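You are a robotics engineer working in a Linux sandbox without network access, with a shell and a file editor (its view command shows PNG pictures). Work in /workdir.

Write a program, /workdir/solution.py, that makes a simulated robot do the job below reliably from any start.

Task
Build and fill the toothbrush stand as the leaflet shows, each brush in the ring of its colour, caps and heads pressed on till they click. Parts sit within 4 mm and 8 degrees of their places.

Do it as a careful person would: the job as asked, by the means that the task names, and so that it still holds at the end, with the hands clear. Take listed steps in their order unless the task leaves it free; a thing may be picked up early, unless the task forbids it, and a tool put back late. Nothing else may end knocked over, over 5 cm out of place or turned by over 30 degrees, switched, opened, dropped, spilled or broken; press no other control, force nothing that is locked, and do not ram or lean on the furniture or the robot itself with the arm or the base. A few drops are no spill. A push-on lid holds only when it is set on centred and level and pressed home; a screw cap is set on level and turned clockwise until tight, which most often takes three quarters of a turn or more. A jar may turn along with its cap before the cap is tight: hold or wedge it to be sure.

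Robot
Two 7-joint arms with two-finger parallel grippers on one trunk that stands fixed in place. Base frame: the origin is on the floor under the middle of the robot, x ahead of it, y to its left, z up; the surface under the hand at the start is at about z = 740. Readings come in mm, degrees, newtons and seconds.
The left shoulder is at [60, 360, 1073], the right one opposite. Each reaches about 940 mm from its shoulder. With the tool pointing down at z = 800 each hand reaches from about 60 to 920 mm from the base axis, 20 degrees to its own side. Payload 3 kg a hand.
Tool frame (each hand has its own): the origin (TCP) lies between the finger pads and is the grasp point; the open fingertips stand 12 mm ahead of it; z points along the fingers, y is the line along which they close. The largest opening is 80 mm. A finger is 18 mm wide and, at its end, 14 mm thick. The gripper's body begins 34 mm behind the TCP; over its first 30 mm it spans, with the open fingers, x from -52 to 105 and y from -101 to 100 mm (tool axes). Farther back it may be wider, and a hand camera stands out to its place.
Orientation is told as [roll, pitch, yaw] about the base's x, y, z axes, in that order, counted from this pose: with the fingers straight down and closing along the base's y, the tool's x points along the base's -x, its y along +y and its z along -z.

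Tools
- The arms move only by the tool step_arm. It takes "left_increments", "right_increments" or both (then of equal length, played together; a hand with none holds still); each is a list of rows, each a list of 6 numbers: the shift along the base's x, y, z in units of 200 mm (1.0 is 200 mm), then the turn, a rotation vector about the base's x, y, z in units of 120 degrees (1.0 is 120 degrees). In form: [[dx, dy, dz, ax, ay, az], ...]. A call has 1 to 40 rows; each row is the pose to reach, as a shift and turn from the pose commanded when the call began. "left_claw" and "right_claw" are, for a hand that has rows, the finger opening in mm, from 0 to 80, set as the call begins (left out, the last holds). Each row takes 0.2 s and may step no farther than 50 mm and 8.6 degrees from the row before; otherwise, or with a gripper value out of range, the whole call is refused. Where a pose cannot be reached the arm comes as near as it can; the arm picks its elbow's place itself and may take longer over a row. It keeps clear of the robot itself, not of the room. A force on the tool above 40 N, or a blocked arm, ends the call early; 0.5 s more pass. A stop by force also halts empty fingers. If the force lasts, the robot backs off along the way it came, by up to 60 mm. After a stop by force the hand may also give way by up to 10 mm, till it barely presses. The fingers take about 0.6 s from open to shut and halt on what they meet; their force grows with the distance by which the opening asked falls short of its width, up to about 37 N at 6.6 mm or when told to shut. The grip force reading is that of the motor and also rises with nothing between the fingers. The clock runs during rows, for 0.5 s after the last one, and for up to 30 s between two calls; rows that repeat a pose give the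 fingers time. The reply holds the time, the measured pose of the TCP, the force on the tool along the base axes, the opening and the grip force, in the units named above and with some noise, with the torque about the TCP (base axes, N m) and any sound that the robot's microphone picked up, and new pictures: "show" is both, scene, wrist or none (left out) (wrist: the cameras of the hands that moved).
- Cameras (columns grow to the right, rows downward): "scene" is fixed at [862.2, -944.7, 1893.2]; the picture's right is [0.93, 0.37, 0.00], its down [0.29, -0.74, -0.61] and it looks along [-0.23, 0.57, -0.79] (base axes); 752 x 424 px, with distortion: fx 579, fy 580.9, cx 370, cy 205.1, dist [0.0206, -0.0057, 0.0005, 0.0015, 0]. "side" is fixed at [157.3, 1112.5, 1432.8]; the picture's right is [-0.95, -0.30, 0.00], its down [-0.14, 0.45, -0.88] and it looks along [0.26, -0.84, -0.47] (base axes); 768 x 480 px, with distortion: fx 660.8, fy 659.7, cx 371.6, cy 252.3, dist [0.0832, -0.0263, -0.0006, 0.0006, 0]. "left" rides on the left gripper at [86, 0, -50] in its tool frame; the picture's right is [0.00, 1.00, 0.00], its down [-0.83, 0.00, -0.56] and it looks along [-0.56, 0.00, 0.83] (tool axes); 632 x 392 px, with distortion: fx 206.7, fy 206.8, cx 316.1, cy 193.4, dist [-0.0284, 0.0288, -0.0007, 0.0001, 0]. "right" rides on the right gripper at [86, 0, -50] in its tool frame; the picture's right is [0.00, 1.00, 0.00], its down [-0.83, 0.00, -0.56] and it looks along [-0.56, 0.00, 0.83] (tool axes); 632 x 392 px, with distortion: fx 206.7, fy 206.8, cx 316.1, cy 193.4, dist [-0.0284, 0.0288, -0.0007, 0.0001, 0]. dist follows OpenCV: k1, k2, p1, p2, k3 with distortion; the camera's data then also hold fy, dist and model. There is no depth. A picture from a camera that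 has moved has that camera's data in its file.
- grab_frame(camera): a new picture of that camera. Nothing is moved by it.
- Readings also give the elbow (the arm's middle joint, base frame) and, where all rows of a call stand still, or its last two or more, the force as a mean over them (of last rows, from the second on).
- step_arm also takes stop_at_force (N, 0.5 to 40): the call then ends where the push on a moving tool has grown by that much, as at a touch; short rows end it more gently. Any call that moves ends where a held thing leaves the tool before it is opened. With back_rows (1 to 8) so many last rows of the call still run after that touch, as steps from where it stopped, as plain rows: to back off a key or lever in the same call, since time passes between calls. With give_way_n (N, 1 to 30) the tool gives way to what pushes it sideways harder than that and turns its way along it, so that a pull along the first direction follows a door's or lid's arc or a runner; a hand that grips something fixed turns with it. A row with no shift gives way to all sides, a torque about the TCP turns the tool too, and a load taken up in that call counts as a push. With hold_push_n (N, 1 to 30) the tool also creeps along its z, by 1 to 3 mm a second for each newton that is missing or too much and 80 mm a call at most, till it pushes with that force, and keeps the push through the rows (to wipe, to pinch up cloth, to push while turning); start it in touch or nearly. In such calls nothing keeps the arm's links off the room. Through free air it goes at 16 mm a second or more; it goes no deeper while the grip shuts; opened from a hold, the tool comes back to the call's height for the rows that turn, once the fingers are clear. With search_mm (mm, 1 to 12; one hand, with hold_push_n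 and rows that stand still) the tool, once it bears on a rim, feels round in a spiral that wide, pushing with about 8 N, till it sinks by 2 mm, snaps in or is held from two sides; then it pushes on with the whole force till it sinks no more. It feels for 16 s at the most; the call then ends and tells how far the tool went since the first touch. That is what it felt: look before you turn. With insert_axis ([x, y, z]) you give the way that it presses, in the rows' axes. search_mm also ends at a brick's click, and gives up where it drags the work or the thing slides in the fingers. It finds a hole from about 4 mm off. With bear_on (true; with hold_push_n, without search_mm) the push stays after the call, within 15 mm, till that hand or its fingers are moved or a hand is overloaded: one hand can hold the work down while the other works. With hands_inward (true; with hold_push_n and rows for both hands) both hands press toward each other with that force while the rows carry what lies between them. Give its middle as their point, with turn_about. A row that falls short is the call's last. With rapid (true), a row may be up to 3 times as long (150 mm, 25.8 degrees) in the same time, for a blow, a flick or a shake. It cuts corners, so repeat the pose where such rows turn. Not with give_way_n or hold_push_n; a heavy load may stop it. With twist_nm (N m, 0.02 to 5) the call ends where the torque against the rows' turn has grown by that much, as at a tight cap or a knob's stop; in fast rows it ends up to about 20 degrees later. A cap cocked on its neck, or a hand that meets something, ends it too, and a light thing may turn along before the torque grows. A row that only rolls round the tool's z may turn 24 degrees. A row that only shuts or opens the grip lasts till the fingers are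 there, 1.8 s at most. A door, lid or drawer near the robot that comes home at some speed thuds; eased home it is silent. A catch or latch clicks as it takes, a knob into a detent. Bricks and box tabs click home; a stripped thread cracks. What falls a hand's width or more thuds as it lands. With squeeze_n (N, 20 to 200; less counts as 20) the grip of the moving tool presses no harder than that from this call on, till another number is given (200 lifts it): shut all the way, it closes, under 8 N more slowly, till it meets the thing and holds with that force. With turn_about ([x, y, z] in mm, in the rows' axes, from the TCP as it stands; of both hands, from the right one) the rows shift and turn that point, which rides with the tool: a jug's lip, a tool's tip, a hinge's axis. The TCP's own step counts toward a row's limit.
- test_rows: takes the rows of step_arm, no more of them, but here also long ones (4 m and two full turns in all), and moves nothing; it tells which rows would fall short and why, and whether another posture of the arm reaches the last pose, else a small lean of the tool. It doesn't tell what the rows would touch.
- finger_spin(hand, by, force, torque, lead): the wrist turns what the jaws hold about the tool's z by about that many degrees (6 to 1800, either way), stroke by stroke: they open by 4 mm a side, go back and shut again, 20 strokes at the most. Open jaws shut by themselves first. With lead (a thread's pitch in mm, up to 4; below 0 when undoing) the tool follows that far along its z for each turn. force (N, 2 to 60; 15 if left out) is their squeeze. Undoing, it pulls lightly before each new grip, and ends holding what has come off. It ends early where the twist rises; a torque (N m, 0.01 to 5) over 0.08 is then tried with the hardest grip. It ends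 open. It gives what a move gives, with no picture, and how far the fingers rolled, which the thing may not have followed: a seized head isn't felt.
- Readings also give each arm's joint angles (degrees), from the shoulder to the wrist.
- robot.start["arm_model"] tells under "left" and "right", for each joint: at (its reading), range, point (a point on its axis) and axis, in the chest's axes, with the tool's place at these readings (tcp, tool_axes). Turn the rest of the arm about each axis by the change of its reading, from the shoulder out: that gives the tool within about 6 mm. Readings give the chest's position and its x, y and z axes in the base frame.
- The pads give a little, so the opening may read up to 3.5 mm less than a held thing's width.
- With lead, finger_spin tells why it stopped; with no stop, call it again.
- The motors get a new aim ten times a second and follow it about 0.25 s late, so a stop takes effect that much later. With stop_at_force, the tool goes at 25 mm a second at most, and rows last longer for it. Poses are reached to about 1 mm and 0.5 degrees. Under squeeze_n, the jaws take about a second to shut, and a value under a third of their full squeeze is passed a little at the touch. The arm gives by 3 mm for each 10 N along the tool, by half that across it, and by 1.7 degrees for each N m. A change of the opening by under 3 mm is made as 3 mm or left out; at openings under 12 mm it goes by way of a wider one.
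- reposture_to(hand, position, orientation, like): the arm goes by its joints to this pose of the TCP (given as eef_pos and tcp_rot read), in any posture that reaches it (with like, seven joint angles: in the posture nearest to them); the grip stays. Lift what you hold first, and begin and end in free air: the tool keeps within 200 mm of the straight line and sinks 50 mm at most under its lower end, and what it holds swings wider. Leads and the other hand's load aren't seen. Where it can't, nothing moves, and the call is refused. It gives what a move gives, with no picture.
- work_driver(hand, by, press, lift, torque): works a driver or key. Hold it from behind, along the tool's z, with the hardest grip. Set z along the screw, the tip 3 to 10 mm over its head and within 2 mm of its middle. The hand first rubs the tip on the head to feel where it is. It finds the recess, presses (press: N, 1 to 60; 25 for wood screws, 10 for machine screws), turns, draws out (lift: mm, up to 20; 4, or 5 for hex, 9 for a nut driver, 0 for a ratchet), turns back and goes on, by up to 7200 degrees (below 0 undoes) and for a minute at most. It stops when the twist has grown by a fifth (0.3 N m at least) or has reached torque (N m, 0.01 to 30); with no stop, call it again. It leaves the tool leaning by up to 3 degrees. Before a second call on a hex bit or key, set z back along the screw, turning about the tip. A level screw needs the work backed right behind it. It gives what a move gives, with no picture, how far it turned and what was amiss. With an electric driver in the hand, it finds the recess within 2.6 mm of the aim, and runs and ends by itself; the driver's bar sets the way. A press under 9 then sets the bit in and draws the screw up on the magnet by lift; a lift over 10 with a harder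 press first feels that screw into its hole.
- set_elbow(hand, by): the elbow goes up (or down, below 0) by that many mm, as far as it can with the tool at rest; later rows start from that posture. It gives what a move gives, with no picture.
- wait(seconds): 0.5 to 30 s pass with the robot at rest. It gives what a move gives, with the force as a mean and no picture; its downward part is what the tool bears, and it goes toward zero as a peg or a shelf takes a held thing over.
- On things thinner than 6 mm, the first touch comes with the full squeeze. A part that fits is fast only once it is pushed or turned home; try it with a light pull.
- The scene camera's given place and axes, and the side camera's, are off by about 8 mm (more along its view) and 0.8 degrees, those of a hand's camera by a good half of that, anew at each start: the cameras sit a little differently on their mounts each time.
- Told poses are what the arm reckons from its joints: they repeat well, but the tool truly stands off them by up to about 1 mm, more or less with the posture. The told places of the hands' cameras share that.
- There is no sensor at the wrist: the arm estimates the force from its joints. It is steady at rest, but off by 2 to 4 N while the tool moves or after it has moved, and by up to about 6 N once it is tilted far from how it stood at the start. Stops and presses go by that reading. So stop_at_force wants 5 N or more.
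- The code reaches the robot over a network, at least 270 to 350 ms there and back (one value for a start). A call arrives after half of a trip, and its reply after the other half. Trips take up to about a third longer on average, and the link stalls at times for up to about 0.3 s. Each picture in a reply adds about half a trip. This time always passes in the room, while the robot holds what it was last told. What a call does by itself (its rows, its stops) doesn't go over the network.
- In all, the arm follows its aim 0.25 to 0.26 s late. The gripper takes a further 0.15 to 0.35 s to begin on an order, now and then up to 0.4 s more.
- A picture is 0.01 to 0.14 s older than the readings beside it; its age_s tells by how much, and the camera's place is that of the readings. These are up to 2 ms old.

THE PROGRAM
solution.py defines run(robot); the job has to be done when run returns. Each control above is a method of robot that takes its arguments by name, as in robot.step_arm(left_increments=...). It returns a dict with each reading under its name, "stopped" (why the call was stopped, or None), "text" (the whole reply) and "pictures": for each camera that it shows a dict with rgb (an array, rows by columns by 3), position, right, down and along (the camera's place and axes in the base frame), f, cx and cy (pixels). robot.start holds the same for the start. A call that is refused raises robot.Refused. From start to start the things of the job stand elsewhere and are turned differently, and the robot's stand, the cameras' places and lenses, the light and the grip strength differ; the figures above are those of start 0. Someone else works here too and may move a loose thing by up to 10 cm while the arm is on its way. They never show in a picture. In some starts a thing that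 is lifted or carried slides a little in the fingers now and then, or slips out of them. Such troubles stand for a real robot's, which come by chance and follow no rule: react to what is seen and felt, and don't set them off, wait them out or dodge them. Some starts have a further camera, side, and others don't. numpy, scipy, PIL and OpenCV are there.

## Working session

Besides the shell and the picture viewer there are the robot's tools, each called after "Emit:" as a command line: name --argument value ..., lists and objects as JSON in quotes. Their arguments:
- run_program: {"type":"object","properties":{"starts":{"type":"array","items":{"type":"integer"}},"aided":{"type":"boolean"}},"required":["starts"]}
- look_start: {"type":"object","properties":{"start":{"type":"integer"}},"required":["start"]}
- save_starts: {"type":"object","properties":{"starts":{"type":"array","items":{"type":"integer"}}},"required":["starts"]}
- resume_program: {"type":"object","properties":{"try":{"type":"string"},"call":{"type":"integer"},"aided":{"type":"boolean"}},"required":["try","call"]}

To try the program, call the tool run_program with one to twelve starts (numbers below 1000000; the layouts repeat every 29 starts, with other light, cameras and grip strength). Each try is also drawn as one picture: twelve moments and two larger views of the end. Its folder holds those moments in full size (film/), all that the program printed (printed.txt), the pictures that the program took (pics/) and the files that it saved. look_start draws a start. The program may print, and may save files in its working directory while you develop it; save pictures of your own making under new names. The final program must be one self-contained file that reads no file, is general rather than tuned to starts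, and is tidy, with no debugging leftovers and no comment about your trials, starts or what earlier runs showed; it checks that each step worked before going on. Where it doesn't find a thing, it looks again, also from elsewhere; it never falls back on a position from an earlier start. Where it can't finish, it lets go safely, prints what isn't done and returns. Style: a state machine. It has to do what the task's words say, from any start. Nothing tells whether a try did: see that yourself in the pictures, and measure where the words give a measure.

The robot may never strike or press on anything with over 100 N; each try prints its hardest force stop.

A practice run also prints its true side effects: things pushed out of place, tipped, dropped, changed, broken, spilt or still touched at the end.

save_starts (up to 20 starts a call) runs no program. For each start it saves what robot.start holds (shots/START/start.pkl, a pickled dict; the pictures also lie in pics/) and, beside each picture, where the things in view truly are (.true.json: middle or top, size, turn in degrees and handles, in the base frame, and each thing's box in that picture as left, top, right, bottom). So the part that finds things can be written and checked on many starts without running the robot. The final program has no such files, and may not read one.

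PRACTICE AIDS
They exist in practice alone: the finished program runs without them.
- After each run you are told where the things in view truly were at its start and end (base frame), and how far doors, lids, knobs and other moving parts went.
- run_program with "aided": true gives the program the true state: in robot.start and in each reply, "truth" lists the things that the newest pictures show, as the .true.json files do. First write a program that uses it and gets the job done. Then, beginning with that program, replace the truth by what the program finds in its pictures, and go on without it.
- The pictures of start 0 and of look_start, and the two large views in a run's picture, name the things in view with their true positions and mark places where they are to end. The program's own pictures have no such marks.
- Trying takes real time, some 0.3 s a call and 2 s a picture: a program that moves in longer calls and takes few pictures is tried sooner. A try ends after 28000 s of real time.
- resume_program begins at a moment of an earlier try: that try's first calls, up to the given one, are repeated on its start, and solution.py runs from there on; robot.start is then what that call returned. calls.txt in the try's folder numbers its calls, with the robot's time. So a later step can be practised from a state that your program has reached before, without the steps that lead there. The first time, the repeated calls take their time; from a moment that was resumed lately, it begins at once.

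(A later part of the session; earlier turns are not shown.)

```bash
cd /workdir/w; cat p/30_search*; cat p/40_arm*
```

```text
def template(thing):
    """Groups of points on a thing and round it, each with its paint, from the thing's place in plan."""
    if thing.kind == 'leaflet':
        sheet = Pose((0, 0, TABLE), thing.solids[0].pose.R)
        return [(PAINT['white'], sheet.apply(grid(spaced(-205, 205, 20), [0], [7]))),
                (PAINT['table'], grid(spaced(-205, 205, 20), [-8], [TABLE]))] \
            + [(PAINT['white'], sheet.apply(grid([side * 202], [0], [7, 15, 30, 60]))) for side in (-1, 1)] \
            + [(PAINT['table'], grid([side * 220, side * 226], [0, 4], [TABLE])) for side in (-1, 1)]
    spread = thing.radius + 14
    plan = grid(*[np.linspace(-spread, spread, 91)] * 2, [0])
    found = []
    for way in ((0, 0, 1), (0.6, 0, 1), (-0.6, 0, 1), (0, 0.6, 1), (0, -0.6, 1)):
        eye = thing.centre + 3000 * np.array(way)
        rays = unit(thing.centre + plan - eye)
        depth, paint, _, owner = cast([thing], eye, rays)
        keep = owner == 0
        if not found:
            gap = cv2.distanceTransform((~keep).reshape(91, 91).astype(np.uint8), cv2.DIST_L2, 3).ravel()
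            keep = keep | ((gap * spread / 45 > 5) & (gap * spread / 45 < 14))
        found.append(np.c_[eye + rays * depth[:, None] - thing.pose.p * (1, 1, 0), paint][keep])
    found = np.vstack(found)
    found = found[np.random.default_rng(0).permutation(len(found))]
    groups = [(paint, found[found[:, 3] == paint, :3]) for paint in range(len(PAINTS)) if paint not in VAGUE]
    return [(paint, points[:40]) for paint, points in groups if len(points) > 12]


class Plan:
    """The views' paints laid out on level planes over a part of the table, less the known things."""

    def __init__(self, views, low, high, step, border=0.0, known=()):
        self.views, self.step, self.border = views, step, int(border / step) + 2
        self.weights = [view.usable * (1 - view.explained(list(known))) for view in views]
        self.low = np.array(low, float)
        self.shape = (np.subtract(high, low) / step).astype(int) + 1
        self.layers = {}

    def layer(self, z, paint, unseen):
        """How surely each cell at that height shows the paint; unseen is the value where no view tells."""
        if (z, paint) not in self.layers:
            corner = np.r_[self.low - self.border * self.step, z]
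            size = tuple(self.shape[::-1] + 2 * self.border)
            total = np.full((*size[::-1], 2), (0.4 * unseen, 0.4), np.float32)
            for view, weight in zip(self.views, self.weights):
                local = view.camera.R.T @ np.c_[(0, self.step, 0), (self.step, 0, 0), corner - view.eye]
                mapping = np.vstack([view.focal[:, None] * local[:2] + view.centre[:, None] * local[2], local[2]])
                if z < view.eye[2] - 30:
                    total += cv2.warpPerspective(np.dstack([view.paints[paint] * weight, weight]), mapping, size,
                                                 flags=cv2.INTER_LINEAR | cv2.WARP_INVERSE_MAP)
            self.layers[z, paint] = total[..., 0] / total[..., 1]
        return self.layers[z, paint]

    def scores(self, groups, yaw):
        """For each cell, how well the template fits there when turned by yaw. Known things do as a backdrop."""
        product = np.ones(self.shape, np.float32)
        for paint, points in groups:
            total, unseen = np.zeros(self.shape, np.float32), 0.8 if paint == PAINT['table'] else 0.2
            cells = np.round((points @ turn('z', yaw).T)[:, :2] / self.step).astype(int) + self.border
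            for (i, j), z in zip(cells, np.round(points[:, 2] / 5) * 5):
                total += self.layer(z, paint, unseen)[i:i + self.shape[0], j:j + self.shape[1]]
            product *= total / len(points)
        return product ** (1 / len(groups))


class Table:
    """The table as the views show it: its near right and far left corner, and where it is bare."""

    def __init__(self, views, known=()):
        plan = Plan(views, (100, -900), (1300, 900), 5.0, known=known)
        bare = (plan.layer(TABLE, PAINT['table'], 0.25) > 0.5).astype(np.uint8)
        bare = cv2.morphologyEx(bare, cv2.MORPH_OPEN, np.ones((9, 9)))
        bare = cv2.morphologyEx(bare, cv2.MORPH_CLOSE, np.ones((7, 7)))
        self.step, self.corner = plan.step, plan.low - plan.border * plan.step
        self.low, self.high = (self.corner + end(np.argwhere(bare), 0) * self.step for end in (np.min, np.max))
        self.rooms = cv2.distanceTransform(bare, cv2.DIST_L2, 5) * self.step

    def window(self, middle=(0, 0), reach=np.inf):
        """The two corners of that part of the table, short of its edges, which is within reach of a point."""
        return np.clip(np.add(middle[:2], [[-reach], [reach]]), self.low + 7, self.high - 7)

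    def room(self, points):
        """How far the table is bare round each point."""
        return sample(self.rooms, ((points[:, :2] - self.corner) / self.step)[:, ::-1])


def is_between(low, high, point):
    return ((low < point[:2]) & (point[:2] < high)).all()


def hover(thing, others):
    """How far a thing is from the table and from anything else that could bear it."""
    return min(thing.points[:, 2].min() - TABLE, thing.clearance(others))


def candidates(views, thing, known, low, high, step, yaws):
    """Poses in a part of the table, the likeliest first, for a thing at its present height and lean."""
    start, trial, groups = thing.pose, copy.copy(thing), template(thing)
    margin = length((thing.centre - start.p)[:2]) + 4 * step
    border = max(length(points[:, :2]).max() for _, points in groups)
    plan = Plan(views, low - margin, high + margin, step, border, known)
    best, best_yaw = np.zeros(plan.shape, np.float32), np.zeros(plan.shape)
    for yaw in yaws:
        score = plan.scores(groups, yaw)
        best_yaw[score > best] = yaw
        best = np.maximum(best, score)
    size = 2 * int(10 / step) + 1
    cells = np.argwhere(best >= cv2.dilate(best, np.ones((size, size), np.uint8)))
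    for cell in cells[np.argsort(-best[tuple(cells.T)])]:
        trial.pose = Pose((*(plan.low + cell * step), start.p[2]), turn('z', best_yaw[tuple(cell)]) @ start.R)
        if is_between(low, high, trial.centre) and hover(trial, known) < 12:
            yield trial.pose


def coverage(views, thing, scene):
    """The share of a thing's visible surface that shows the right paint, for its worst main paint."""
    paints, values = [], []
    for view in views:
        things = [thing] + [other for other in scene + view.load if other is not thing]
        ball = grid(*[np.linspace(-1, 1, 41)] * 2) * thing.radius
        points = thing.centre + ball @ view.camera.R[:, :2].T
        points = points[view.shows(points)]
        if len(points):
            _, paint, _, owner = cast(things, view.eye, unit(points - view.eye))
            column, row = np.round(view.project(points[owner == 0])).astype(int).T
            paints.append(paint[owner == 0])
            values.append(view.paints[paints[-1], row, column] > 0.25)
    paints, values = np.concatenate(paints + [[]]), np.concatenate(values + [[]])
    plain = paints[~np.isin(paints, (*VAGUE, PAINT['pale']))]
    main = [paint for paint in np.unique(plain) if (plain == paint).mean() > 0.15]
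    return min([values[paints == paint].mean() for paint in main], default=0.0)


def is_gone(view, thing, scene):
    """Whether a view has a near and open sight of a thing's place and does not show it there."""
    top = thing.pose.apply([(0, 0, thing.skeleton[:, 2].max())])
    if length(top[0] - view.eye) > 350 or view.shows(thing.points).mean() < 0.9:
        return False
    owner = cast(scene, view.eye, unit(top - view.eye))[3][0]
    return owner == scene.index(thing) and coverage([view], thing, scene) < 0.1


def belief(views, thing, scene):
    """From 0 to 1, how well the views bear out that the thing is where its pose says.

    Small patches of paint fade in shade and blur, so edges that fit very well count without them.
    """
    share, count = quality(views, thing, scene)
    by_edges = (share - 0.55) / 0.35 if count > 150 else 0
    return share * min(1.0, max(coverage(views, thing, scene) / 0.7, by_edges))


def fitted_belief(views, thing, others, freedom):
    """Fits a thing to the views. Gives the belief in it, none if it floats or is sunk in another, and its pose."""
    adjust(views, {thing: freedom}, others, (7, 4, 3, 2))
    sunk = thing.points[:, 2].min() < TABLE - 9 or any(other.distance(thing.centre[None])[0] < 2 for other in others)
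    return 0.0 if sunk or hover(thing, others) > 6 else belief(views, thing, others), thing.pose


def search(views, thing, scene, low, high, step=4.0, yaws=None, count=6, freedom=STANDING):
    """Looks for a thing whose middle lies between the corners low and high. Gives the best belief and its pose."""
    start, results = thing.pose, [(0.0, thing.pose)]
    others = [other for other in scene if other is not thing]
    if yaws is None:
        is_round = all(solid.is_round and length(solid.centre[:2]) < 1 for solid in thing.solids)
        yaws = [0] if is_round and abs(start.R[2, 2]) > 0.94 else spaced(0, 360, min(12, np.degrees(7 / thing.radius)))
    for thing.pose in itertools.islice(candidates(views, thing, others, low, high, step, yaws), count):
        result = fitted_belief(views, thing, others, freedom)
        if is_between(low, high, thing.centre):
            results.append(result)
    thing.pose = start
    return max(results, key=lambda result: result[0])


def rest_poses(part):
    """The ways in which a part can come to rest: on the table, on the base, a knob or the rack, on the shelf,
    or with one end propped up."""
    turns = {'shelf': [], 'board': [turn('y', 90), turn('x', 90)], 'handle': [turn('y', 90)], 'head': [turn('y', 90)]}
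    stable = [np.eye(3)] + turns.get(part.kind, [turn('y', 90), turn('y', 180)])
    rests = list(itertools.product(stable, (0, 18, 27, 76)))
    rests += [(turn('y', angle), 0) for angle in (70, 110) if part.kind not in ('shelf', 'cap')]
    return [Pose((0, 0, TABLE + height - (part.skeleton @ axes[2]).min()), axes) for axes, height in rests]


def locate(views, part, scene, low, high, hints):
    """Looks for a part that may stand, lie or lean anyhow, first at the poses hinted. Gives the belief and its pose."""
    trial, others, results = copy.copy(part), [thing for thing in scene if thing is not part], []
    for trial.pose in hints:
        results.append(fitted_belief(views, trial, others, ASKEW))
    for trial.pose in rest_poses(part):
        results.append(search(views, trial, others, low, high, count=4, freedom=TUMBLED))
    share, pose = max(results, key=lambda result: result[0])
    for start, yaw in itertools.product([pose] + hints[:2], range(0, 360, 45)) if share < 0.7 else ():
        pivot = start.apply(part.middle if start.lean > 45 else (0, 0, 8))
        trial.pose = Pose(pivot, from_vector(18 * turn('z', yaw)[:, 0])) * start.shifted(-pivot)
        results.append(fitted_belief(views, trial, others, LEANING))
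    return max(results, key=lambda result: result[0])


def orient(views, part, scene):
    """Settles which end of a located part is which, how it is spun round its axis and what bears it."""
    def evidence(pose):
        part.pose = pose
        matched = np.concatenate([Edges(view, part, scene).matched() for view in views])
        return matched.sum() - 0.5 * (~matched).sum(), len(matched)

    def merit(pose):
        score, count = evidence(pose)
        return score + count * (0.03 * pose.R[2, 2] + min(0, coverage(views, part, scene) - 0.6))

    ends = []
    for part.pose in (part.pose, part.pose * Pose((0, 0, part.skeleton[:, 2].max()), turn('y', 180))):
        adjust(views, {part: ASKEW}, scene, (3, 2, 1.5))
        ends.append(part.pose)
    pose = max(ends, key=merit)
    if part.kind in ('handle', 'head'):
        pose = max((pose * Pose(R=turn('z', spin)) for spin in range(0, 360, 8)), key=evidence)
    part.pose = pose
    adjust(views, {part: (1, 1, 1, 2, 2, 6)}, scene, (3, 2, 1.5), frame=pose)
    if part.points[:, 2].min() < TABLE + 2:
        part.pose = part.pose.raised(TABLE - part.points[:, 2].min())
        part.height = TABLE if part.pose.lean < 5 else None
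        part.level()


def as_one(group):
    """One rigid thing made of things that stand together, in the frame of the first."""
    anchor = group[0].pose.inverse()
    return Thing(group[0].kind, group[0].pose,
                 solids=[solid.moved(anchor * member.pose) for member in group for solid in member.solids])


def search_group(views, group, scene, low, high):
    """Looks for things that stand together. Gives the belief and the first one's pose."""
    whole = as_one(group)
    whole.pose = Pose(whole.pose.p)
    yaws = spaced(-135, -45, 1.2) if whole.kind == 'leaflet' else None
    return search(views, whole, [thing for thing in scene if thing not in group], low, high, yaws=yaws)


def expected_groups():
    """The things of the job, in the groups in which they are laid out."""
    def at(kind, x=0, y=0, z=0, colour='white'):
        return Thing(kind, upright(x, y, TABLE + z), colour)

    brushes = [at(kind, x, y, 6, 'unknown') for kind, y in (('handle', 20), ('head', -29)) for x in (-75, -25, 25, 75)]
    boards = [at('board', x, 0, 5) for x in (-30, 30)]
    groups = [[at('base')], [at('rest'), at('shelf', z=17)], [at('holder')] + boards, [at('leaflet')],
              [at('rack')] + brushes]
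    groups += [[at(kind)] for kind in ('cup', 'cup', 'dispenser', 'timer', 'cap', 'cap')]
    for group in groups:
        for thing in group:
            thing.group = group
    return groups


def assign_colours(views, things, scene):
    """Gives four handles, or four heads, the four colours in the way that the views show best."""
    votes = np.zeros((len(things), len(COLOURS)))
    for view, (index, thing) in itertools.product(views, enumerate(things)):
        band = next(solid for solid in thing.solids if solid.paint == PAINT[thing.colour])
        points = thing.pose.apply(grid([-4, 0, 4], [-4, 0, 4], np.linspace(band.z0, band.z1, 9)))
        points = points[view.shows(points)]
        if len(points):
            _, paint, _, owner = cast(scene, view.eye, unit(points - view.eye))
            pixels = view.project(points[(owner == scene.index(thing)) & (paint == band.paint)])
            column, row = np.round(pixels).astype(int).T
            votes[index] += [view.paints[PAINT[colour], row, column].sum() for colour in COLOURS]
    shares = votes / (votes.sum(1, keepdims=True) + 1)
    order = max(itertools.permutations(range(len(COLOURS))), key=lambda o: shares[np.arange(len(o)), o].sum())
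    for thing, index in zip(things, order):
        thing.colour, thing.solids = COLOURS[index], model(thing.kind, COLOURS[index])


# --------------------------------------------------------------------------------- arms

FINGERS_DOWN = np.diag([-1.0, 1.0, -1.0])
FINGER_TIP, FINGER_HALF_WIDTH = 12.4, 9.0
< truncated 39 characters >.0, 0.0, -50.0]), np.array([-0.56, 0.0, 0.83])
UPPER_ARM, FOREARM, FOREARM_BEND, WRIST_OFFSET, WRIST_BACK = 326.6, 392.8, 12.1, 88.0, 207.0
MOST_SLANT, CLEARANCE = 64, 20
Posture = collections.namedtuple('Posture', 'spare inner twist bend roll heading')


class Slipped(Exception):
    """The held part has left the fingers."""


class Blocked(Exception):
    """The arm did not get where it was sent."""


def stance(yaw, tilt=0.0, skew=0.0):
    """The tool's axes: heading yaw, tilted about its closing line (camera up) and skewed across it."""
    return turn('z', yaw) @ turn('y', tilt) @ turn('x', skew) @ FINGERS_DOWN


def heading(tool):
    return np.degrees(np.arctan2(-tool.R[0, 1], tool.R[1, 1]))


@functools.cache
def hand_body():
    return Thing('hand', Pose(), solids=[
        box(-50, -34, 23, 101, 'grey'), box(-100, -50, 31, 101, 'grey'), box(-82, -46, 11, 16, 'dark', -41),
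        box(-12, 12, 12, 12, 'dark', 97, z=-67, R=turn('y', -34)),
        box(-30, 30, 6, 6, 'dark', 58, z=-84, R=turn('y', 67)),
        box(-113, -100, 45, 45, 'grey'), rod(-310, -113, 90, 90, 'grey')])


@functools.cache
def hand_fingers(opening):
    half = opening / 2
    return Thing('fingers', Pose(), solids=[solid for side in (-1, 1) for solid in (
        box(-7, FINGER_TIP, FINGER_HALF_WIDTH, 7, 'dark', y=side * (half + 7)),
        box(-10, 10, FINGER_HALF_WIDTH, 3.6, 'grey', y=side * (half + 16.7), z=-14.5, R=turn('x', side * 34)),
        box(-34, -22, 10, 7.5, 'grey', y=side * (half + 18.7)))])


def hand_gaps(tool, opening, things):
    """How far the hand's body and its fingers stay from the things and the table."""
    gaps = []
    for piece in (hand_body(), hand_fingers(round(opening))):
        piece.pose = tool
        gaps.append(min(piece.clearance(things), piece.points[:, 2].min() - TABLE))
    return gaps


class Arm:
    def __init__(self, robot, name):
        self.robot, self.name, self.side = robot, name, 1 if name == 'left' else -1
        joints = robot.start['arm_model'][name]
        chest = Pose(robot.start['chest position'], np.transpose(robot.start['chest axes']))
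        self.shoulder = chest.apply(joints['point'][1])
        self.roll_range = sorted(np.multiply(joints['range'][6], -np.sign(joints['axis'][0][2])))
        self.lens, self.part, self.in_hand, self.held_width, self.heard_click = Lens(), None, None, 0.0, False
        self.home = Pose((540, self.side * 740, 1060), stance(self.side * 30))
        self.read(robot.start)
        self.aim, self.first_joints = self.pose, list(map(float, self.joints))

    def read(self, reply):
        angles = reply[f'{self.name}_tcp_rot']
        self.pose = Pose(reply[f'{self.name}_eef_pos'], turn('xyz', angles) @ FINGERS_DOWN)
        self.opening, self.stopped = reply[f'{self.name}_width'], reply.get('stopped')
        self.joints = reply[f'{self.name}_joint angles']
        self.heard_click |= 'snap' in str(reply.get('heard'))
        if self.part:
            self.part.pose = self.pose * self.in_hand

    def hold(self, part):
        self.part, self.in_hand, self.held_width = part, self.pose.inverse() * part.pose, self.opening
        self.heard_click, part.origin = False, part.pose

    def posture(self, tool):
        """How the arm holds a pose with its elbow up: the reach to spare, the wrist's distance from the
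        shoulder in plan, the three wrist joints' angles, and the tool's heading counted on from the last."""
        along = tool.R[:, 2]
        flange = tool.p - WRIST_BACK * along - self.shoulder
        forearm = flange
        for _ in range(3):
            crank = forearm - (forearm @ along) * along
            crank /= math.hypot(*crank) + 1e-9
            x, y, z = flange - WRIST_OFFSET * crank
            span, bearing = math.hypot(x, y, z), math.atan2(y, x)
            closing = min(1.0, (span ** 2 + FOREARM ** 2 - UPPER_ARM ** 2) / (2 * span * FOREARM))
            pitch = math.acos(closing) - math.asin(z / span) + math.radians(FOREARM_BEND)
            ahead = math.cos(pitch)
            forearm = np.array([ahead * math.cos(bearing), ahead * math.sin(bearing), -math.sin(pitch)])
        sideways = np.array([-math.sin(bearing), math.cos(bearing), 0])
        twist, bend = np.degrees(np.arccos(np.clip([np.linalg.det([crank, along, sideways]), forearm @ along], -1, 1)))
        middle = sum(self.roll_range) / 2
        roll = wrap(math.degrees(math.atan2(*-(crank @ tool.R)[1::-1])) - middle) + middle
        counted = math.degrees(bearing) + roll
        counted += wrap(heading(tool) - counted)
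        return Posture(UPPER_ARM + FOREARM - span, math.hypot(x, y), twist, bend, roll, counted)

    def strain(self, tool):
        """A cost for how near a pose, and the way up from it, come to the arm's limits and to the other arm."""
        low, high = self.posture(tool), self.posture(tool.raised(120))
        spare, folded = sorted((low.spare, high.spare))
        roll_spare = min(low.roll - self.roll_range[0], self.roll_range[1] - low.roll)
        if spare < 5 or folded > 490 or roll_spare < 9 or low.inner < 130 or low.twist > 125 or low.bend < 10:
            return np.inf
        apart = length((tool.apply((0, 0, -WRIST_BACK)) - self.shoulder * (1, -1, 1))[:2])
        return max(0, 45 - spare) / 12 + max(0, folded - 460) / 15 + max(0, 25 - roll_spare) / 10 \
            + max(0, 60 - roll_spare) * max(0, 420 - low.inner) / 1200 \
            + max(0, 235 - low.inner) / 30 + max(0, 250 - apart) / 25 \
            + max(0, low.twist - 70) / 20 + max(0, 25 - low.bend) / 8 + max(0, 145 - tool.lean) / 10

    def between(self, start, goal, step, angle):
        """Poses from start to goal, turning the way that the last joint allows."""
        swing = self.posture(goal).heading - self.posture(start).heading
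        if abs(wrap(swing)) < 8:
            swing = wrap(swing)
        rest = to_vector(turn('z', -swing) @ goal.R @ start.R.T)
        count = max(1, int(np.ceil(max(length(goal.p - start.p) / step, np.hypot(swing, length(rest)) / angle))))
        shift = goal.p - start.p
        return [Pose(start.p + share * shift, turn('z', share * swing) @ from_vector(share * rest) @ start.R)
                for share in np.arange(1, count + 1) / count]

    def through(self, goals, step, angle):
        return [self.between(start, goal, step, angle) for start, goal in zip([self.pose] + goals, goals)]

    def rows(self, poses):
        """Poses as rows of step_arm; the turns are counted on beyond half a circle."""
        rows, last = [], np.zeros(3)
        for pose in poses:
            vector = to_vector(pose.R @ self.pose.R.T)
            last = min((vector, vector - 360 * unit(vector)), key=lambda option: length(option - last))
            rows.append([*map(float, (pose.p - self.pose.p) / 200), *map(float, last / 120)])
        return rows

    def can_follow(self, goals):
        """Asks the robot whether the tool can go through these poses in turn."""
        poses = sum(self.through(goals, 400, 60), [])
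        try:
            reply = self.robot.test_rows(**{f'{self.name}_increments': self.rows(poses)})
        except self.robot.Refused:
            return True
        return not any('fall short' in key and value for key, value in reply.items())

    def call(self, poses, look=False, claw=None, **options):
        """One call of step_arm. Gives its reply, with a View under 'view' if asked to look."""
        if claw is not None:
            options[f'{self.name}_claw'] = float(claw)
        reply = dict(self.robot.step_arm(**{f'{self.name}_increments': self.rows(poses)}, **options,
                                         show='wrist' if look else 'none'))
        self.read(reply)
        self.aim = self.pose if self.stopped else poses[-1]
        if self.part and (self.opening < 0.5 * self.held_width or 'left the tool' in (self.stopped or '')):
            self.part = None
            raise Slipped
        if look:
            reply['view'] = View(reply['pictures'][self.name], self.pose, self.opening, self.lens, self.part)
        return reply

    def move(self, *goals, step=None, look=False, claw=None):
        """Goes through free air by way of these poses. Gives a View from the last if asked."""
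        legs = self.through(list(goals), step or (32 if self.part else 46), 7.8)
        poses = [pose for leg in legs for pose in leg + leg[-1:]][:None if look else -1]
        while poses:
            turned = np.cumsum([length(to_vector(b.R @ a.R.T)) for a, b in zip([self.pose] + poses, poses)])
            count = min(40, int((turned < 170).sum()))
            reply = self.call(poses[:count], look and count >= len(poses), claw)
            if self.stopped or length(self.pose.p - self.aim.p) > 12:
                self.aim = self.pose
                raise Blocked
            poses = self.between(self.pose, poses[count], 46, 7.8) + poses[count + 1:] if poses[count:] else []
            claw = None
        return reply.get('view')

    def feel(self, goal, force, step):
        """Goes towards a pose in short steps and stops at a touch. A push that it does not feel is taken back."""
        while True:
            poses = self.between(self.pose, goal, step, 2.0)
            self.call(poses[:40], stop_at_force=force)
            if self.stopped or len(poses) <= 40 or length(self.pose.p - self.aim.p) > 4:
                break
        if length(self.aim.p - self.pose.p) > 1.5:
            self.call([self.pose.shifted(self.pose.p - self.aim.p)])
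            self.aim = self.pose

    def grip(self, opening, look=False):
        if opening > self.opening:
            self.part = None
        return self.call([self.pose] * 2, look, opening).get('view')

    def raise_elbow(self):
        """Brings the elbow back up if it has swung out to the side."""
        if abs(self.joints[2]) > 35:
            self.read(self.robot.set_elbow(hand=self.name, by=300))
            self.aim = self.pose

    @property
    def is_twisted(self):
        return abs(self.joints[2]) > 65

    def untwist(self):
        """At its home, brings the arm back to the kind of posture that it began with."""
        self.raise_elbow()
        if self.is_twisted:
            with contextlib.suppress(self.robot.Refused):
                self.read(self.robot.reposture_to(hand=self.name, position=self.home.p.tolist(), like=self.first_joints,
                                                  orientation=[0.0, 0.0, float(heading(self.home))]))
                self.aim = self.pose

    def look(self):
        return self.call([self.pose], look=True)['view']

    def corner(self, tool, depth):
        """The pose itself or, if it is out of reach, one up to depth lower and one nearer that are not."""
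        def reachable(way, limit):
            poses = [tool.shifted(way * distance) for distance in np.arange(0, limit, 5)]
            return next((pose for pose in poses if self.posture(pose).spare > 4), tool.shifted(way * limit))

        if self.posture(tool).spare > 4:
            return [tool]
        return [reachable(-UP, depth), reachable(unit((self.shoulder - tool.p) * (1, 1, 0)), 100)]

    def route(self, goal, things, opening=None):
        """Up, across and down to a pose: as low as keeps the hand and its load clear of the things."""
        others = [thing for thing in things if thing is not self.part]
        opening, best = max(self.opening, opening or 0), (-np.inf, None)
        for pull, height in itertools.product((0, 120), np.arange(min(self.pose.p[2], goal.p[2]), 1130, 20)):
            rises = [(pose, max(0, height - pose.p[2])) for pose in (self.pose, goal)]
            start, end = (self.corner(pose.raised(rise), rise) for pose, rise in rises)
            way = start + [pose.raised(rise).shifted((-pull, 0, 0)) for pose, rise in rises if pull] + end[::-1]
            least = np.inf
            for tool in (tool for a, b in zip(way, way[1:]) for tool in [a] + self.between(a, b, 25, 12)):
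                least = min(least, self.gap(tool, opening, others))
                if least < best[0]:
                    break
            if least > best[0]:
                best = least, way + [goal]
            if least > CLEARANCE:
                break
        way = [self.pose] + (self.late_rise(*best[1][:2], others) + best[1][1:] if self.part else best[1])
        return [b for a, b in zip(way, way[1:]) if b is goal or length(b.p - a.p) + length(to_vector(b.R @ a.R.T)) > 1]

    def way_out(self, things):
        """A pose nearby, straight up or else to a side, from which the arm can get home."""
        others, twin = [thing for thing in things if thing is not self.part], copy.copy(self)
        options = [self.corner(self.pose.shifted((x, self.side * y, 40)), 0)[-1]
                   for x, y in ((0, 0), (100, 0), (0, 100), (100, 100), (-100, 0), (0, -100))]
        for twin.pose in options:
            gaps = (self.gap(tool, self.opening, others) for tool in self.between(self.pose, twin.pose, 10, 12))
            if twin.pose is options[0] or min(gaps) > 8:
                if self.can_follow([twin.pose] + twin.route(self.home, things)):
                    return twin.pose
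        return options[0]

    def late_rise(self, start, end, things):
        """The first poses of a way across from start to end, lowered while nothing is under the load."""
        line, best = [start] + self.between(start, end, 25, 12), (0, [start])
        for drop in np.arange(20, start.p[2] - self.pose.p[2], 20):
            clear = list(itertools.takewhile(
                lambda tool: self.gap(tool.raised(-drop), self.opening, things) > CLEARANCE, line))
            if len(clear) > 3 and drop * (len(clear) - 2) > best[0]:
                best = drop * (len(clear) - 2), [start.raised(-drop), clear[-2].raised(-drop), clear[-2]]
        return best[1]

    def gap(self, tool, opening, things):
        """How far the hand and its load would stay from the things and the table."""
        gaps = hand_gaps(tool, opening, things)
        if self.part:
            load = copy.copy(self.part)
            load.pose = tool * self.in_hand
            gaps += [load.clearance(things), load.points[:, 2].min() - TABLE]
        return min(gaps)

    def viewpoints(self, point, distance, best_tilt, things):
        """Free poses from which the camera has a point in the middle of its picture, the easiest first."""
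        found = []
        for yaw, tilt in itertools.product(range(-180, 180, 20), (20, 5, -12)):
            axes = stance(yaw, tilt)
            tool = Pose(point - axes @ (CAMERA_PLACE + distance * CAMERA_WAY), axes)
            cost = self.strain(tool) + abs(tilt - best_tilt) / (30 if best_tilt > 0 else 12)
            if cost < 4 and self.gap(tool, 80, things) > CLEARANCE:
                found.append((cost + abs(self.posture(tool).heading - self.posture(self.pose).heading) / 300, tool))
        return [tool for _, tool in sorted(found, key=lambda entry: entry[0])]
```

```bash
cd /workdir/w; cat p/50_plan*
```

```text
# ----------------------------------------------------------------------------- planning

Handling = collections.namedtuple('Handling', 'tip widths entry symmetry clicks holds lean')
Grip = collections.namedtuple('Grip', 'pose width cost')
End = collections.namedtuple('End', 'pose spin cost')
ANY_WAY = range(-180, 180, 10)
SIDEWAYS = [yaw for yaw in ANY_WAY if 40 <= abs(yaw) <= 140]
OFF_THE_BUTTON = [yaw for yaw in ANY_WAY if 50 <= yaw <= 130 or -140 <= yaw <= -40]
# tip: the fingertips' height on the part; widths: the part's width for each heading of the tool on it;
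# entry: how far over its seat it first meets its counterpart; symmetry: turns that look alike;
# holds: where along it it is taken when it lies; lean: how slantwise it may be let go and still stand.
HANDLING = {
    'board': Handling(40, {0: 44, 180: 44, 90: 10, -90: 10}, 10, (0, 180), False, (32, 45, 20), 3),
    'shelf': Handling(0, {0: 44, 180: 44}, 20, (0,), False, (), 0),
    'cap': Handling(3, dict.fromkeys(ANY_WAY, 20), 10, ANY_WAY, True, (7, 10), 27),
    'handle': Handling(86, dict.fromkeys(OFF_THE_BUTTON, 26), 68, (0,), False, (50, 65, 85, 35, 57, 42, 75, 25, 15), 3),
    'head': Handling(24, dict.fromkeys(SIDEWAYS, 12), 16, (0,), True, (12, 28, 38, 20, 46), 5),
    'timer': Handling(50, dict.fromkeys(ANY_WAY, 24), 10, ANY_WAY, False, (60, 8), 5),
    'dispenser': Handling(76, dict.fromkeys(ANY_WAY, 31), 10, ANY_WAY, False, (45, 65, 86, 25, 55, 35, 12), 5),
    'cup': Handling(50, dict.fromkeys(ANY_WAY, 47), 9, ANY_WAY, False, (40, 55, 20), 10)}
TILTS, SHELF_TILTS = range(-28, 50, 7), range(-14, 36, 7)
TOPPLED = 30
FAR_REACH, OUT_OF_REACH, DRAW = 785, 950, 44
STOPOVER_COST, MOST_COST = 6, 40


class Transfer:
    """One way to take a part somewhere: the arm, its grip and the end, which is either
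    the part's seat, turned by spin, or (with no spin) a spot on the table."""

    def __init__(self, arm, part, grip, end, cost):
        self.arm, self.part, self.grip, self.end, self.cost = arm, part, grip, end, cost
        self.opening = opening_for(part, grip.width)

    @property
    def to_seat(self):
        return self.end.spin is not None

    def holds_at(self, opening):
        """Whether fingers that have shut to this opening have the part. A fallen one may settle between them."""
        least = self.grip.width - 5 if self.part.pose.lean < TOPPLED else 4
        return least < opening < self.grip.width + 5


def opening_for(part, width):
    """How far the fingers open to go round a part: less for those that lie close to others."""
    return width + (12 if part.kind in ('handle', 'shelf') or part.pose.lean > TOPPLED else 20)


def finger_drop(axes):
    """How far the fingers' lowest corner lies under the TCP."""
    return (FINGER_TIP, FINGER_HALF_WIDTH) @ np.abs(axes[2, [2, 0]])


def standing_grips(part, rough=False):
    """The tool's possible poses on a part that stands. The shelf may be taken off its middle and,
    where a rough hold has to do, askew."""
    handling, grips = HANDLING[part.kind], []
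    tip = max(handling.tip, TABLE + 2.8 - part.pose.p[2])
    tilts, skews, offsets = TILTS, (0,), (0,)
    if part.kind == 'shelf':
        tilts, offsets = SHELF_TILTS, (0, -30, 30, -75, 75)
        skews = (0, -7, 7, -13, 13) if rough and part.pose.p[2] > TABLE + 10 else (0,)
    for (yaw, width), tilt, skew, offset in itertools.product(handling.widths.items(), tilts, skews, offsets):
        axes = stance(yaw, tilt, skew)
        cost = abs(tilt) / 7 + max(0, -tilt) / 20 + (8 + abs(skew) / 2 if skew else 0) + abs(offset) / 12
        if part.kind == 'board' and width < 44:
            cost += 5
        if part.kind in ('handle', 'head'):
            cost += abs(yaw - 90) / 200 if yaw > 0 else 1.2 if handling.clicks else 3
        grips.append(Grip(Pose((offset, 0, tip + finger_drop(axes)), axes), width, cost))
    return grips


def fallen_grips(part, hinge, scene):
    """The tool's best poses on a fallen part for each slant, with the fingers closing along hinge.
    The fingertips go nearly down to what bears the part, or else only just past its middle.
    Fingers that are not square to the part turn it square as they shut, or pinch it by its ends."""
    handling, grips, others = HANDLING[part.kind], [], [thing for thing in scene if thing is not part]
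    x, y, askew = np.abs(hinge @ part.pose.R)
    width, holds = handling.widths[90] if x > y else max(handling.widths.values()), handling.holds
    if askew > 0.4 and part.pose.lean < 180 - TOPPLED:
        span, square = part.skeleton[:, 2].max(), max(np.hypot(x, y), 0.01)
        width, holds = min((width + 2 * FINGER_HALF_WIDTH * askew) / square, span * askew + width * square), [span / 2]
    yaw, bottom = np.degrees(np.arctan2(-hinge[0], hinge[1])), part.points[:, 2].min()
    for flip, tilt in itertools.product((0, 180), range(-33, 50, 3)) if width < 68 else ():
        axes, found = stance(yaw + flip, tilt), []
        for (rank, height), shallow in itertools.product(enumerate(holds), (False, True)):
            point = part.pose.apply((0, 0, height))
            back = max(0, max(bottom + 2.8, shallow * (point[2] - 5)) + finger_drop(axes) - point[2]) / -axes[2, 2]
            tool, cost = Pose(point - back * axes[:, 2], axes), max(0, back - 10) + rank / 3 + 2 * shallow + 12 * askew
            total = cost + crowding(tool, opening_for(part, width), others)
            if total < MOST_COST and hand_gaps(tool, 80, [part])[0] > 0.5:
                found.append((total, Grip(part.pose.inverse() * tool, width, cost)))
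        grips += [grip for _, grip in sorted(found, key=lambda entry: entry[0])[:3]]
    return grips


def seat_ends(seat, kind):
    return [End(seat * Pose(R=turn('z', spin)), spin, 0) for spin in HANDLING[kind].symmetry]


def crowding(tool, opening, things):
    """A cost for how near the hand comes to other things."""
    body, fingers = hand_gaps(tool, opening, things)
    return np.inf if body < 3 or fingers < 1.5 else max(0, 16 - body) / 4 + max(0, 7 - fingers) / 2


def transfers(arms, part, grips, ends, scene):
    """The ways to take a part to one of the ends, the best first. An arm that holds it need not pick it up."""
    others, queue, known = [thing for thing in scene if thing is not part], [], {}

    def remembered(function, subject, tool, *more):
        key = (subject, *np.round(tool.p), *np.round(tool.R.ravel(), 2) + 0.0)
        if key not in known:
            known[key] = function(tool, *more)
        return known[key]

    for arm, grip in itertools.product(arms, grips):
        pick = part.pose * grip.pose
        cost = 0 if arm.part else grip.cost + arm.strain(pick) + max(0, -arm.side * pick.p[1]) / 300
        start = arm.posture(pick).heading
        for end in ends if cost < MOST_COST else ():
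            place = end.pose * grip.pose
            if place.R[2, 2] < -np.cos(np.radians(MOST_SLANT)):
                strain, swing = remembered(lambda tool: (arm.strain(tool), arm.posture(tool).heading), arm, place)
                total = cost + end.cost + strain + abs(swing - start) / 400 + abs(swing) / 900
                if total < MOST_COST:
                    queue.append((total, len(queue), False, Transfer(arm, part, grip, end, total)))
    heapq.heapify(queue)
    while queue:
        _, number, checked, way = heapq.heappop(queue)
        if checked:
            yield way
            continue
        for pose in [way.end.pose] if way.arm.part else [part.pose, way.end.pose]:
            if way.cost < MOST_COST:
                way.cost += remembered(crowding, way.opening, pose * way.grip.pose, way.opening, others)
        if way.cost < MOST_COST:
            heapq.heappush(queue, (way.cost, number, True, way))


def best(*streams, count):
    """The cheapest transfers out of several ordered streams."""
    return list(itertools.islice(heapq.merge(*streams, key=lambda way: way.cost), count))


def room_at(places, things, table):
    """How far the table is free round each place."""
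    return np.min([table.room(places)] + [thing.distance(places + UP * z) for thing in things for z in (5, 50)], 0)


def free_spots(part, arms, scene, table):
    """Places on bare table with room round them, the handiest first."""
    places = grid(*(np.arange(low, high, 30) for low, high in zip(table.low, table.high)), [TABLE])
    room = room_at(places, [thing for thing in scene if thing is not part], table)
    reach = np.array([length((places - arm.shoulder)[:, :2]) for arm in arms])
    cost = np.maximum(0, 120 - room) / 15 + np.maximum(0, reach.max(0) - 680) / 25 \
        + np.maximum(0, 380 - reach.min(0)) / 25 + length((places - part.pose.p)[:, :2]) / 250
    chosen = []
    for index in np.argsort(cost):
        if room[index] > 50 and len(chosen) < 12 and all(length(places[index] - other) > 70 for other in chosen):
            chosen.append(places[index])
    return chosen


def table_ends(part, places, scene, table, axes=np.eye(3), hover=7.0, cost=0.0):
    """Ends at these places on the table for a part with these axes, turned each way that leaves it room.
    They hover a little, as the fingers may touch down first."""
    ends, trial = [], copy.copy(part)
    for (rank, place), yaw in itertools.product(enumerate(places), range(-180, 180, 30)):
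        trial.pose = Pose(place, turn('z', yaw) @ axes)
        trial.pose = trial.pose.raised(TABLE + hover - trial.points[:, 2].min())
        if table.room(trial.points).min() > 10 and trial.clearance([t for t in scene if t is not part]) > 20:
            ends.append(End(trial.pose, None, cost + rank / 3))
    return ends


def stopovers(arms, part, seat, scene, table):
    """Ways to stand a part on the table so that it can be taken on to its seat from there."""
    found, others = [], [thing for thing in scene if thing is not part]
    is_round = len(HANDLING[part.kind].symmetry) > 2
    for place in free_spots(part, arms, scene, table):
        ends, parked = table_ends(part, [place], scene, table), copy.copy(part)
        for group in [ends] if is_round and ends else [[end] for end in ends]:
            parked.pose = upright(*place, group[0].pose.yaw)
            onwards = transfers(arms, parked, standing_grips(parked), seat_ends(seat, part.kind), others)
            for onward in best(onwards, count=1):
                for way in best(transfers(arms, part, standing_grips(part, True), group, scene), count=2):
                    way.cost += onward.cost + STOPOVER_COST
                    found.append(way)
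        if len(found) >= 10:
            break
    return found


def hinges(part):
    """The level axes round which a fallen part may be turned up."""
    if part.pose.lean > 180 - TOPPLED:
        return [turn('z', yaw) @ part.pose.R[:, 0] for yaw in (90, 0)]
    return [unit(np.cross(part.pose.R[:, 2], UP))]


def rightings(arms, part, scene, table):
    """Ways to stand a fallen part up on the table. One that is upside down is first laid on its side."""
    lean, slack, ways = part.pose.lean, HANDLING[part.kind].lean, []
    turns = [(lean - share * slack, 3 * share) for share in (0, 0.6, 1)]
    if lean > 180 - TOPPLED:
        turns = [(-90, 0), (90, 0)]
    places = [place for place in free_spots(part, arms, scene, table) if length(place - part.centre) > 60][:7]
    for hinge in hinges(part):
        grips = fallen_grips(part, hinge, scene)
        for angle, cost in turns:
            ends = table_ends(part, places, scene, table, from_vector(hinge * angle) @ part.pose.R, 0, cost)
            ways += best(transfers(arms, part, grips, ends, scene), count=25)
    return ways


def relayings(arms, part, scene, table):
    """Ways to lay a fallen part elsewhere, if possible so that it can be stood up from there."""
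    hinge, lean, parked = hinges(part)[0], part.pose.lean, copy.copy(part)
    axes = from_vector(hinge * (0 if lean > 180 - TOPPLED else lean - 90)) @ part.pose.R
    grips = [grip for yaw in (0, -30, 30, -55, 55, 90) for grip in fallen_grips(part, turn('z', yaw) @ hinge, scene)]
    others, fallback = [thing for thing in scene if thing is not part], []
    places = sorted(free_spots(part, arms, scene, table)[:8], key=lambda place: -room_at(place[None], others, table)[0])
    for end in table_ends(part, places[:3], scene, table, axes, 0)[::2] if grips else ():
        ways, parked.pose = best(transfers(arms, part, grips, [end], scene), count=6), end.pose
        if ways and rightings(arms, parked, others, table):
            return ways
        fallback += ways
    return fallback


def clearings(arms, part, scene, table):
    """Ways to stand aside the nearest loose part that can be taken, so that the hand can get at this one."""
    loose = [thing for thing in scene if thing.kind in HANDLING and thing.group[0].kind != 'base' and thing is not part]
    for thing in sorted(loose, key=lambda thing: thing.clearance([part], 70)):
        if thing.clearance([part], 70) < 70:
            if thing.pose.lean < TOPPLED:
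                ends = table_ends(thing, free_spots(thing, arms, scene, table)[:4], scene, table)
                ways = best(transfers(arms, thing, standing_grips(thing, True), ends, scene), count=20)
            else:
                ways = relayings(arms, thing, scene, table)
            if ways:
                return ways
    return []


def drawings(arms, base, first_pose, scene):
    """Ways to draw the base in if its shelf would be out of reach: back to where it first stood, or a
    little nearer than that. It is best taken by the knob at its more remote end."""
    def remoteness(pose, x=0):
        return min(length((arm.shoulder - pose.apply((x, 40, 0)))[:2]) for arm in arms)

    shift = (first_pose.p - base.pose.p) * (1, 1, 0) - (DRAW * (remoteness(first_pose) > FAR_REACH), 0, 0)
    if remoteness(base.pose) <= FAR_REACH or length(shift) < 18:
        return []
    moved, ends = copy.copy(base), []
    for angle in (0, -20, 20, -40, 40):
        moved.pose = base.pose.shifted(turn('z', angle) @ shift)
        if moved.clearance([thing for thing in scene if thing is not base]) > 8:
            ends.append(End(moved.pose, None, abs(angle) / 4))
    grips = [Grip(Pose((x, -36, 20.5 + finger_drop(stance(yaw, tilt))), stance(yaw, tilt)), 45,
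                  abs(tilt) / 3 + 12 * (remoteness(base.pose, x) < remoteness(base.pose, -x)))
             for x, yaw, tilt in itertools.product((-96, 96), ANY_WAY, (0, -7, 7, 14))]
    return best(transfers(arms, base, grips, ends, scene), count=20)


def ways_to_seat(arms, parts, seat, scene, table):
    """Transfers that bring one of the parts to the seat, or at least a step nearer to it."""
    def direct(rough):
        return best(*(transfers(arms, part, standing_grips(part, rough), seat_ends(seat, part.kind), scene)
                      for part in standing), count=30)

    standing = [part for part in parts if part.pose.lean < TOPPLED]
    fallen, ways = [part for part in parts if part not in standing], direct(False)
    if not ways or ways[0].cost > 10:
        ways += [way for part in standing for way in stopovers(arms, part, seat, scene, table)]
    for remedy, subjects in ((rightings, fallen), (relayings, fallen), (clearings, parts)):
        ways = ways or [way for part in subjects for way in remedy(arms, part, scene, table)]
    return ways or direct(True)
```

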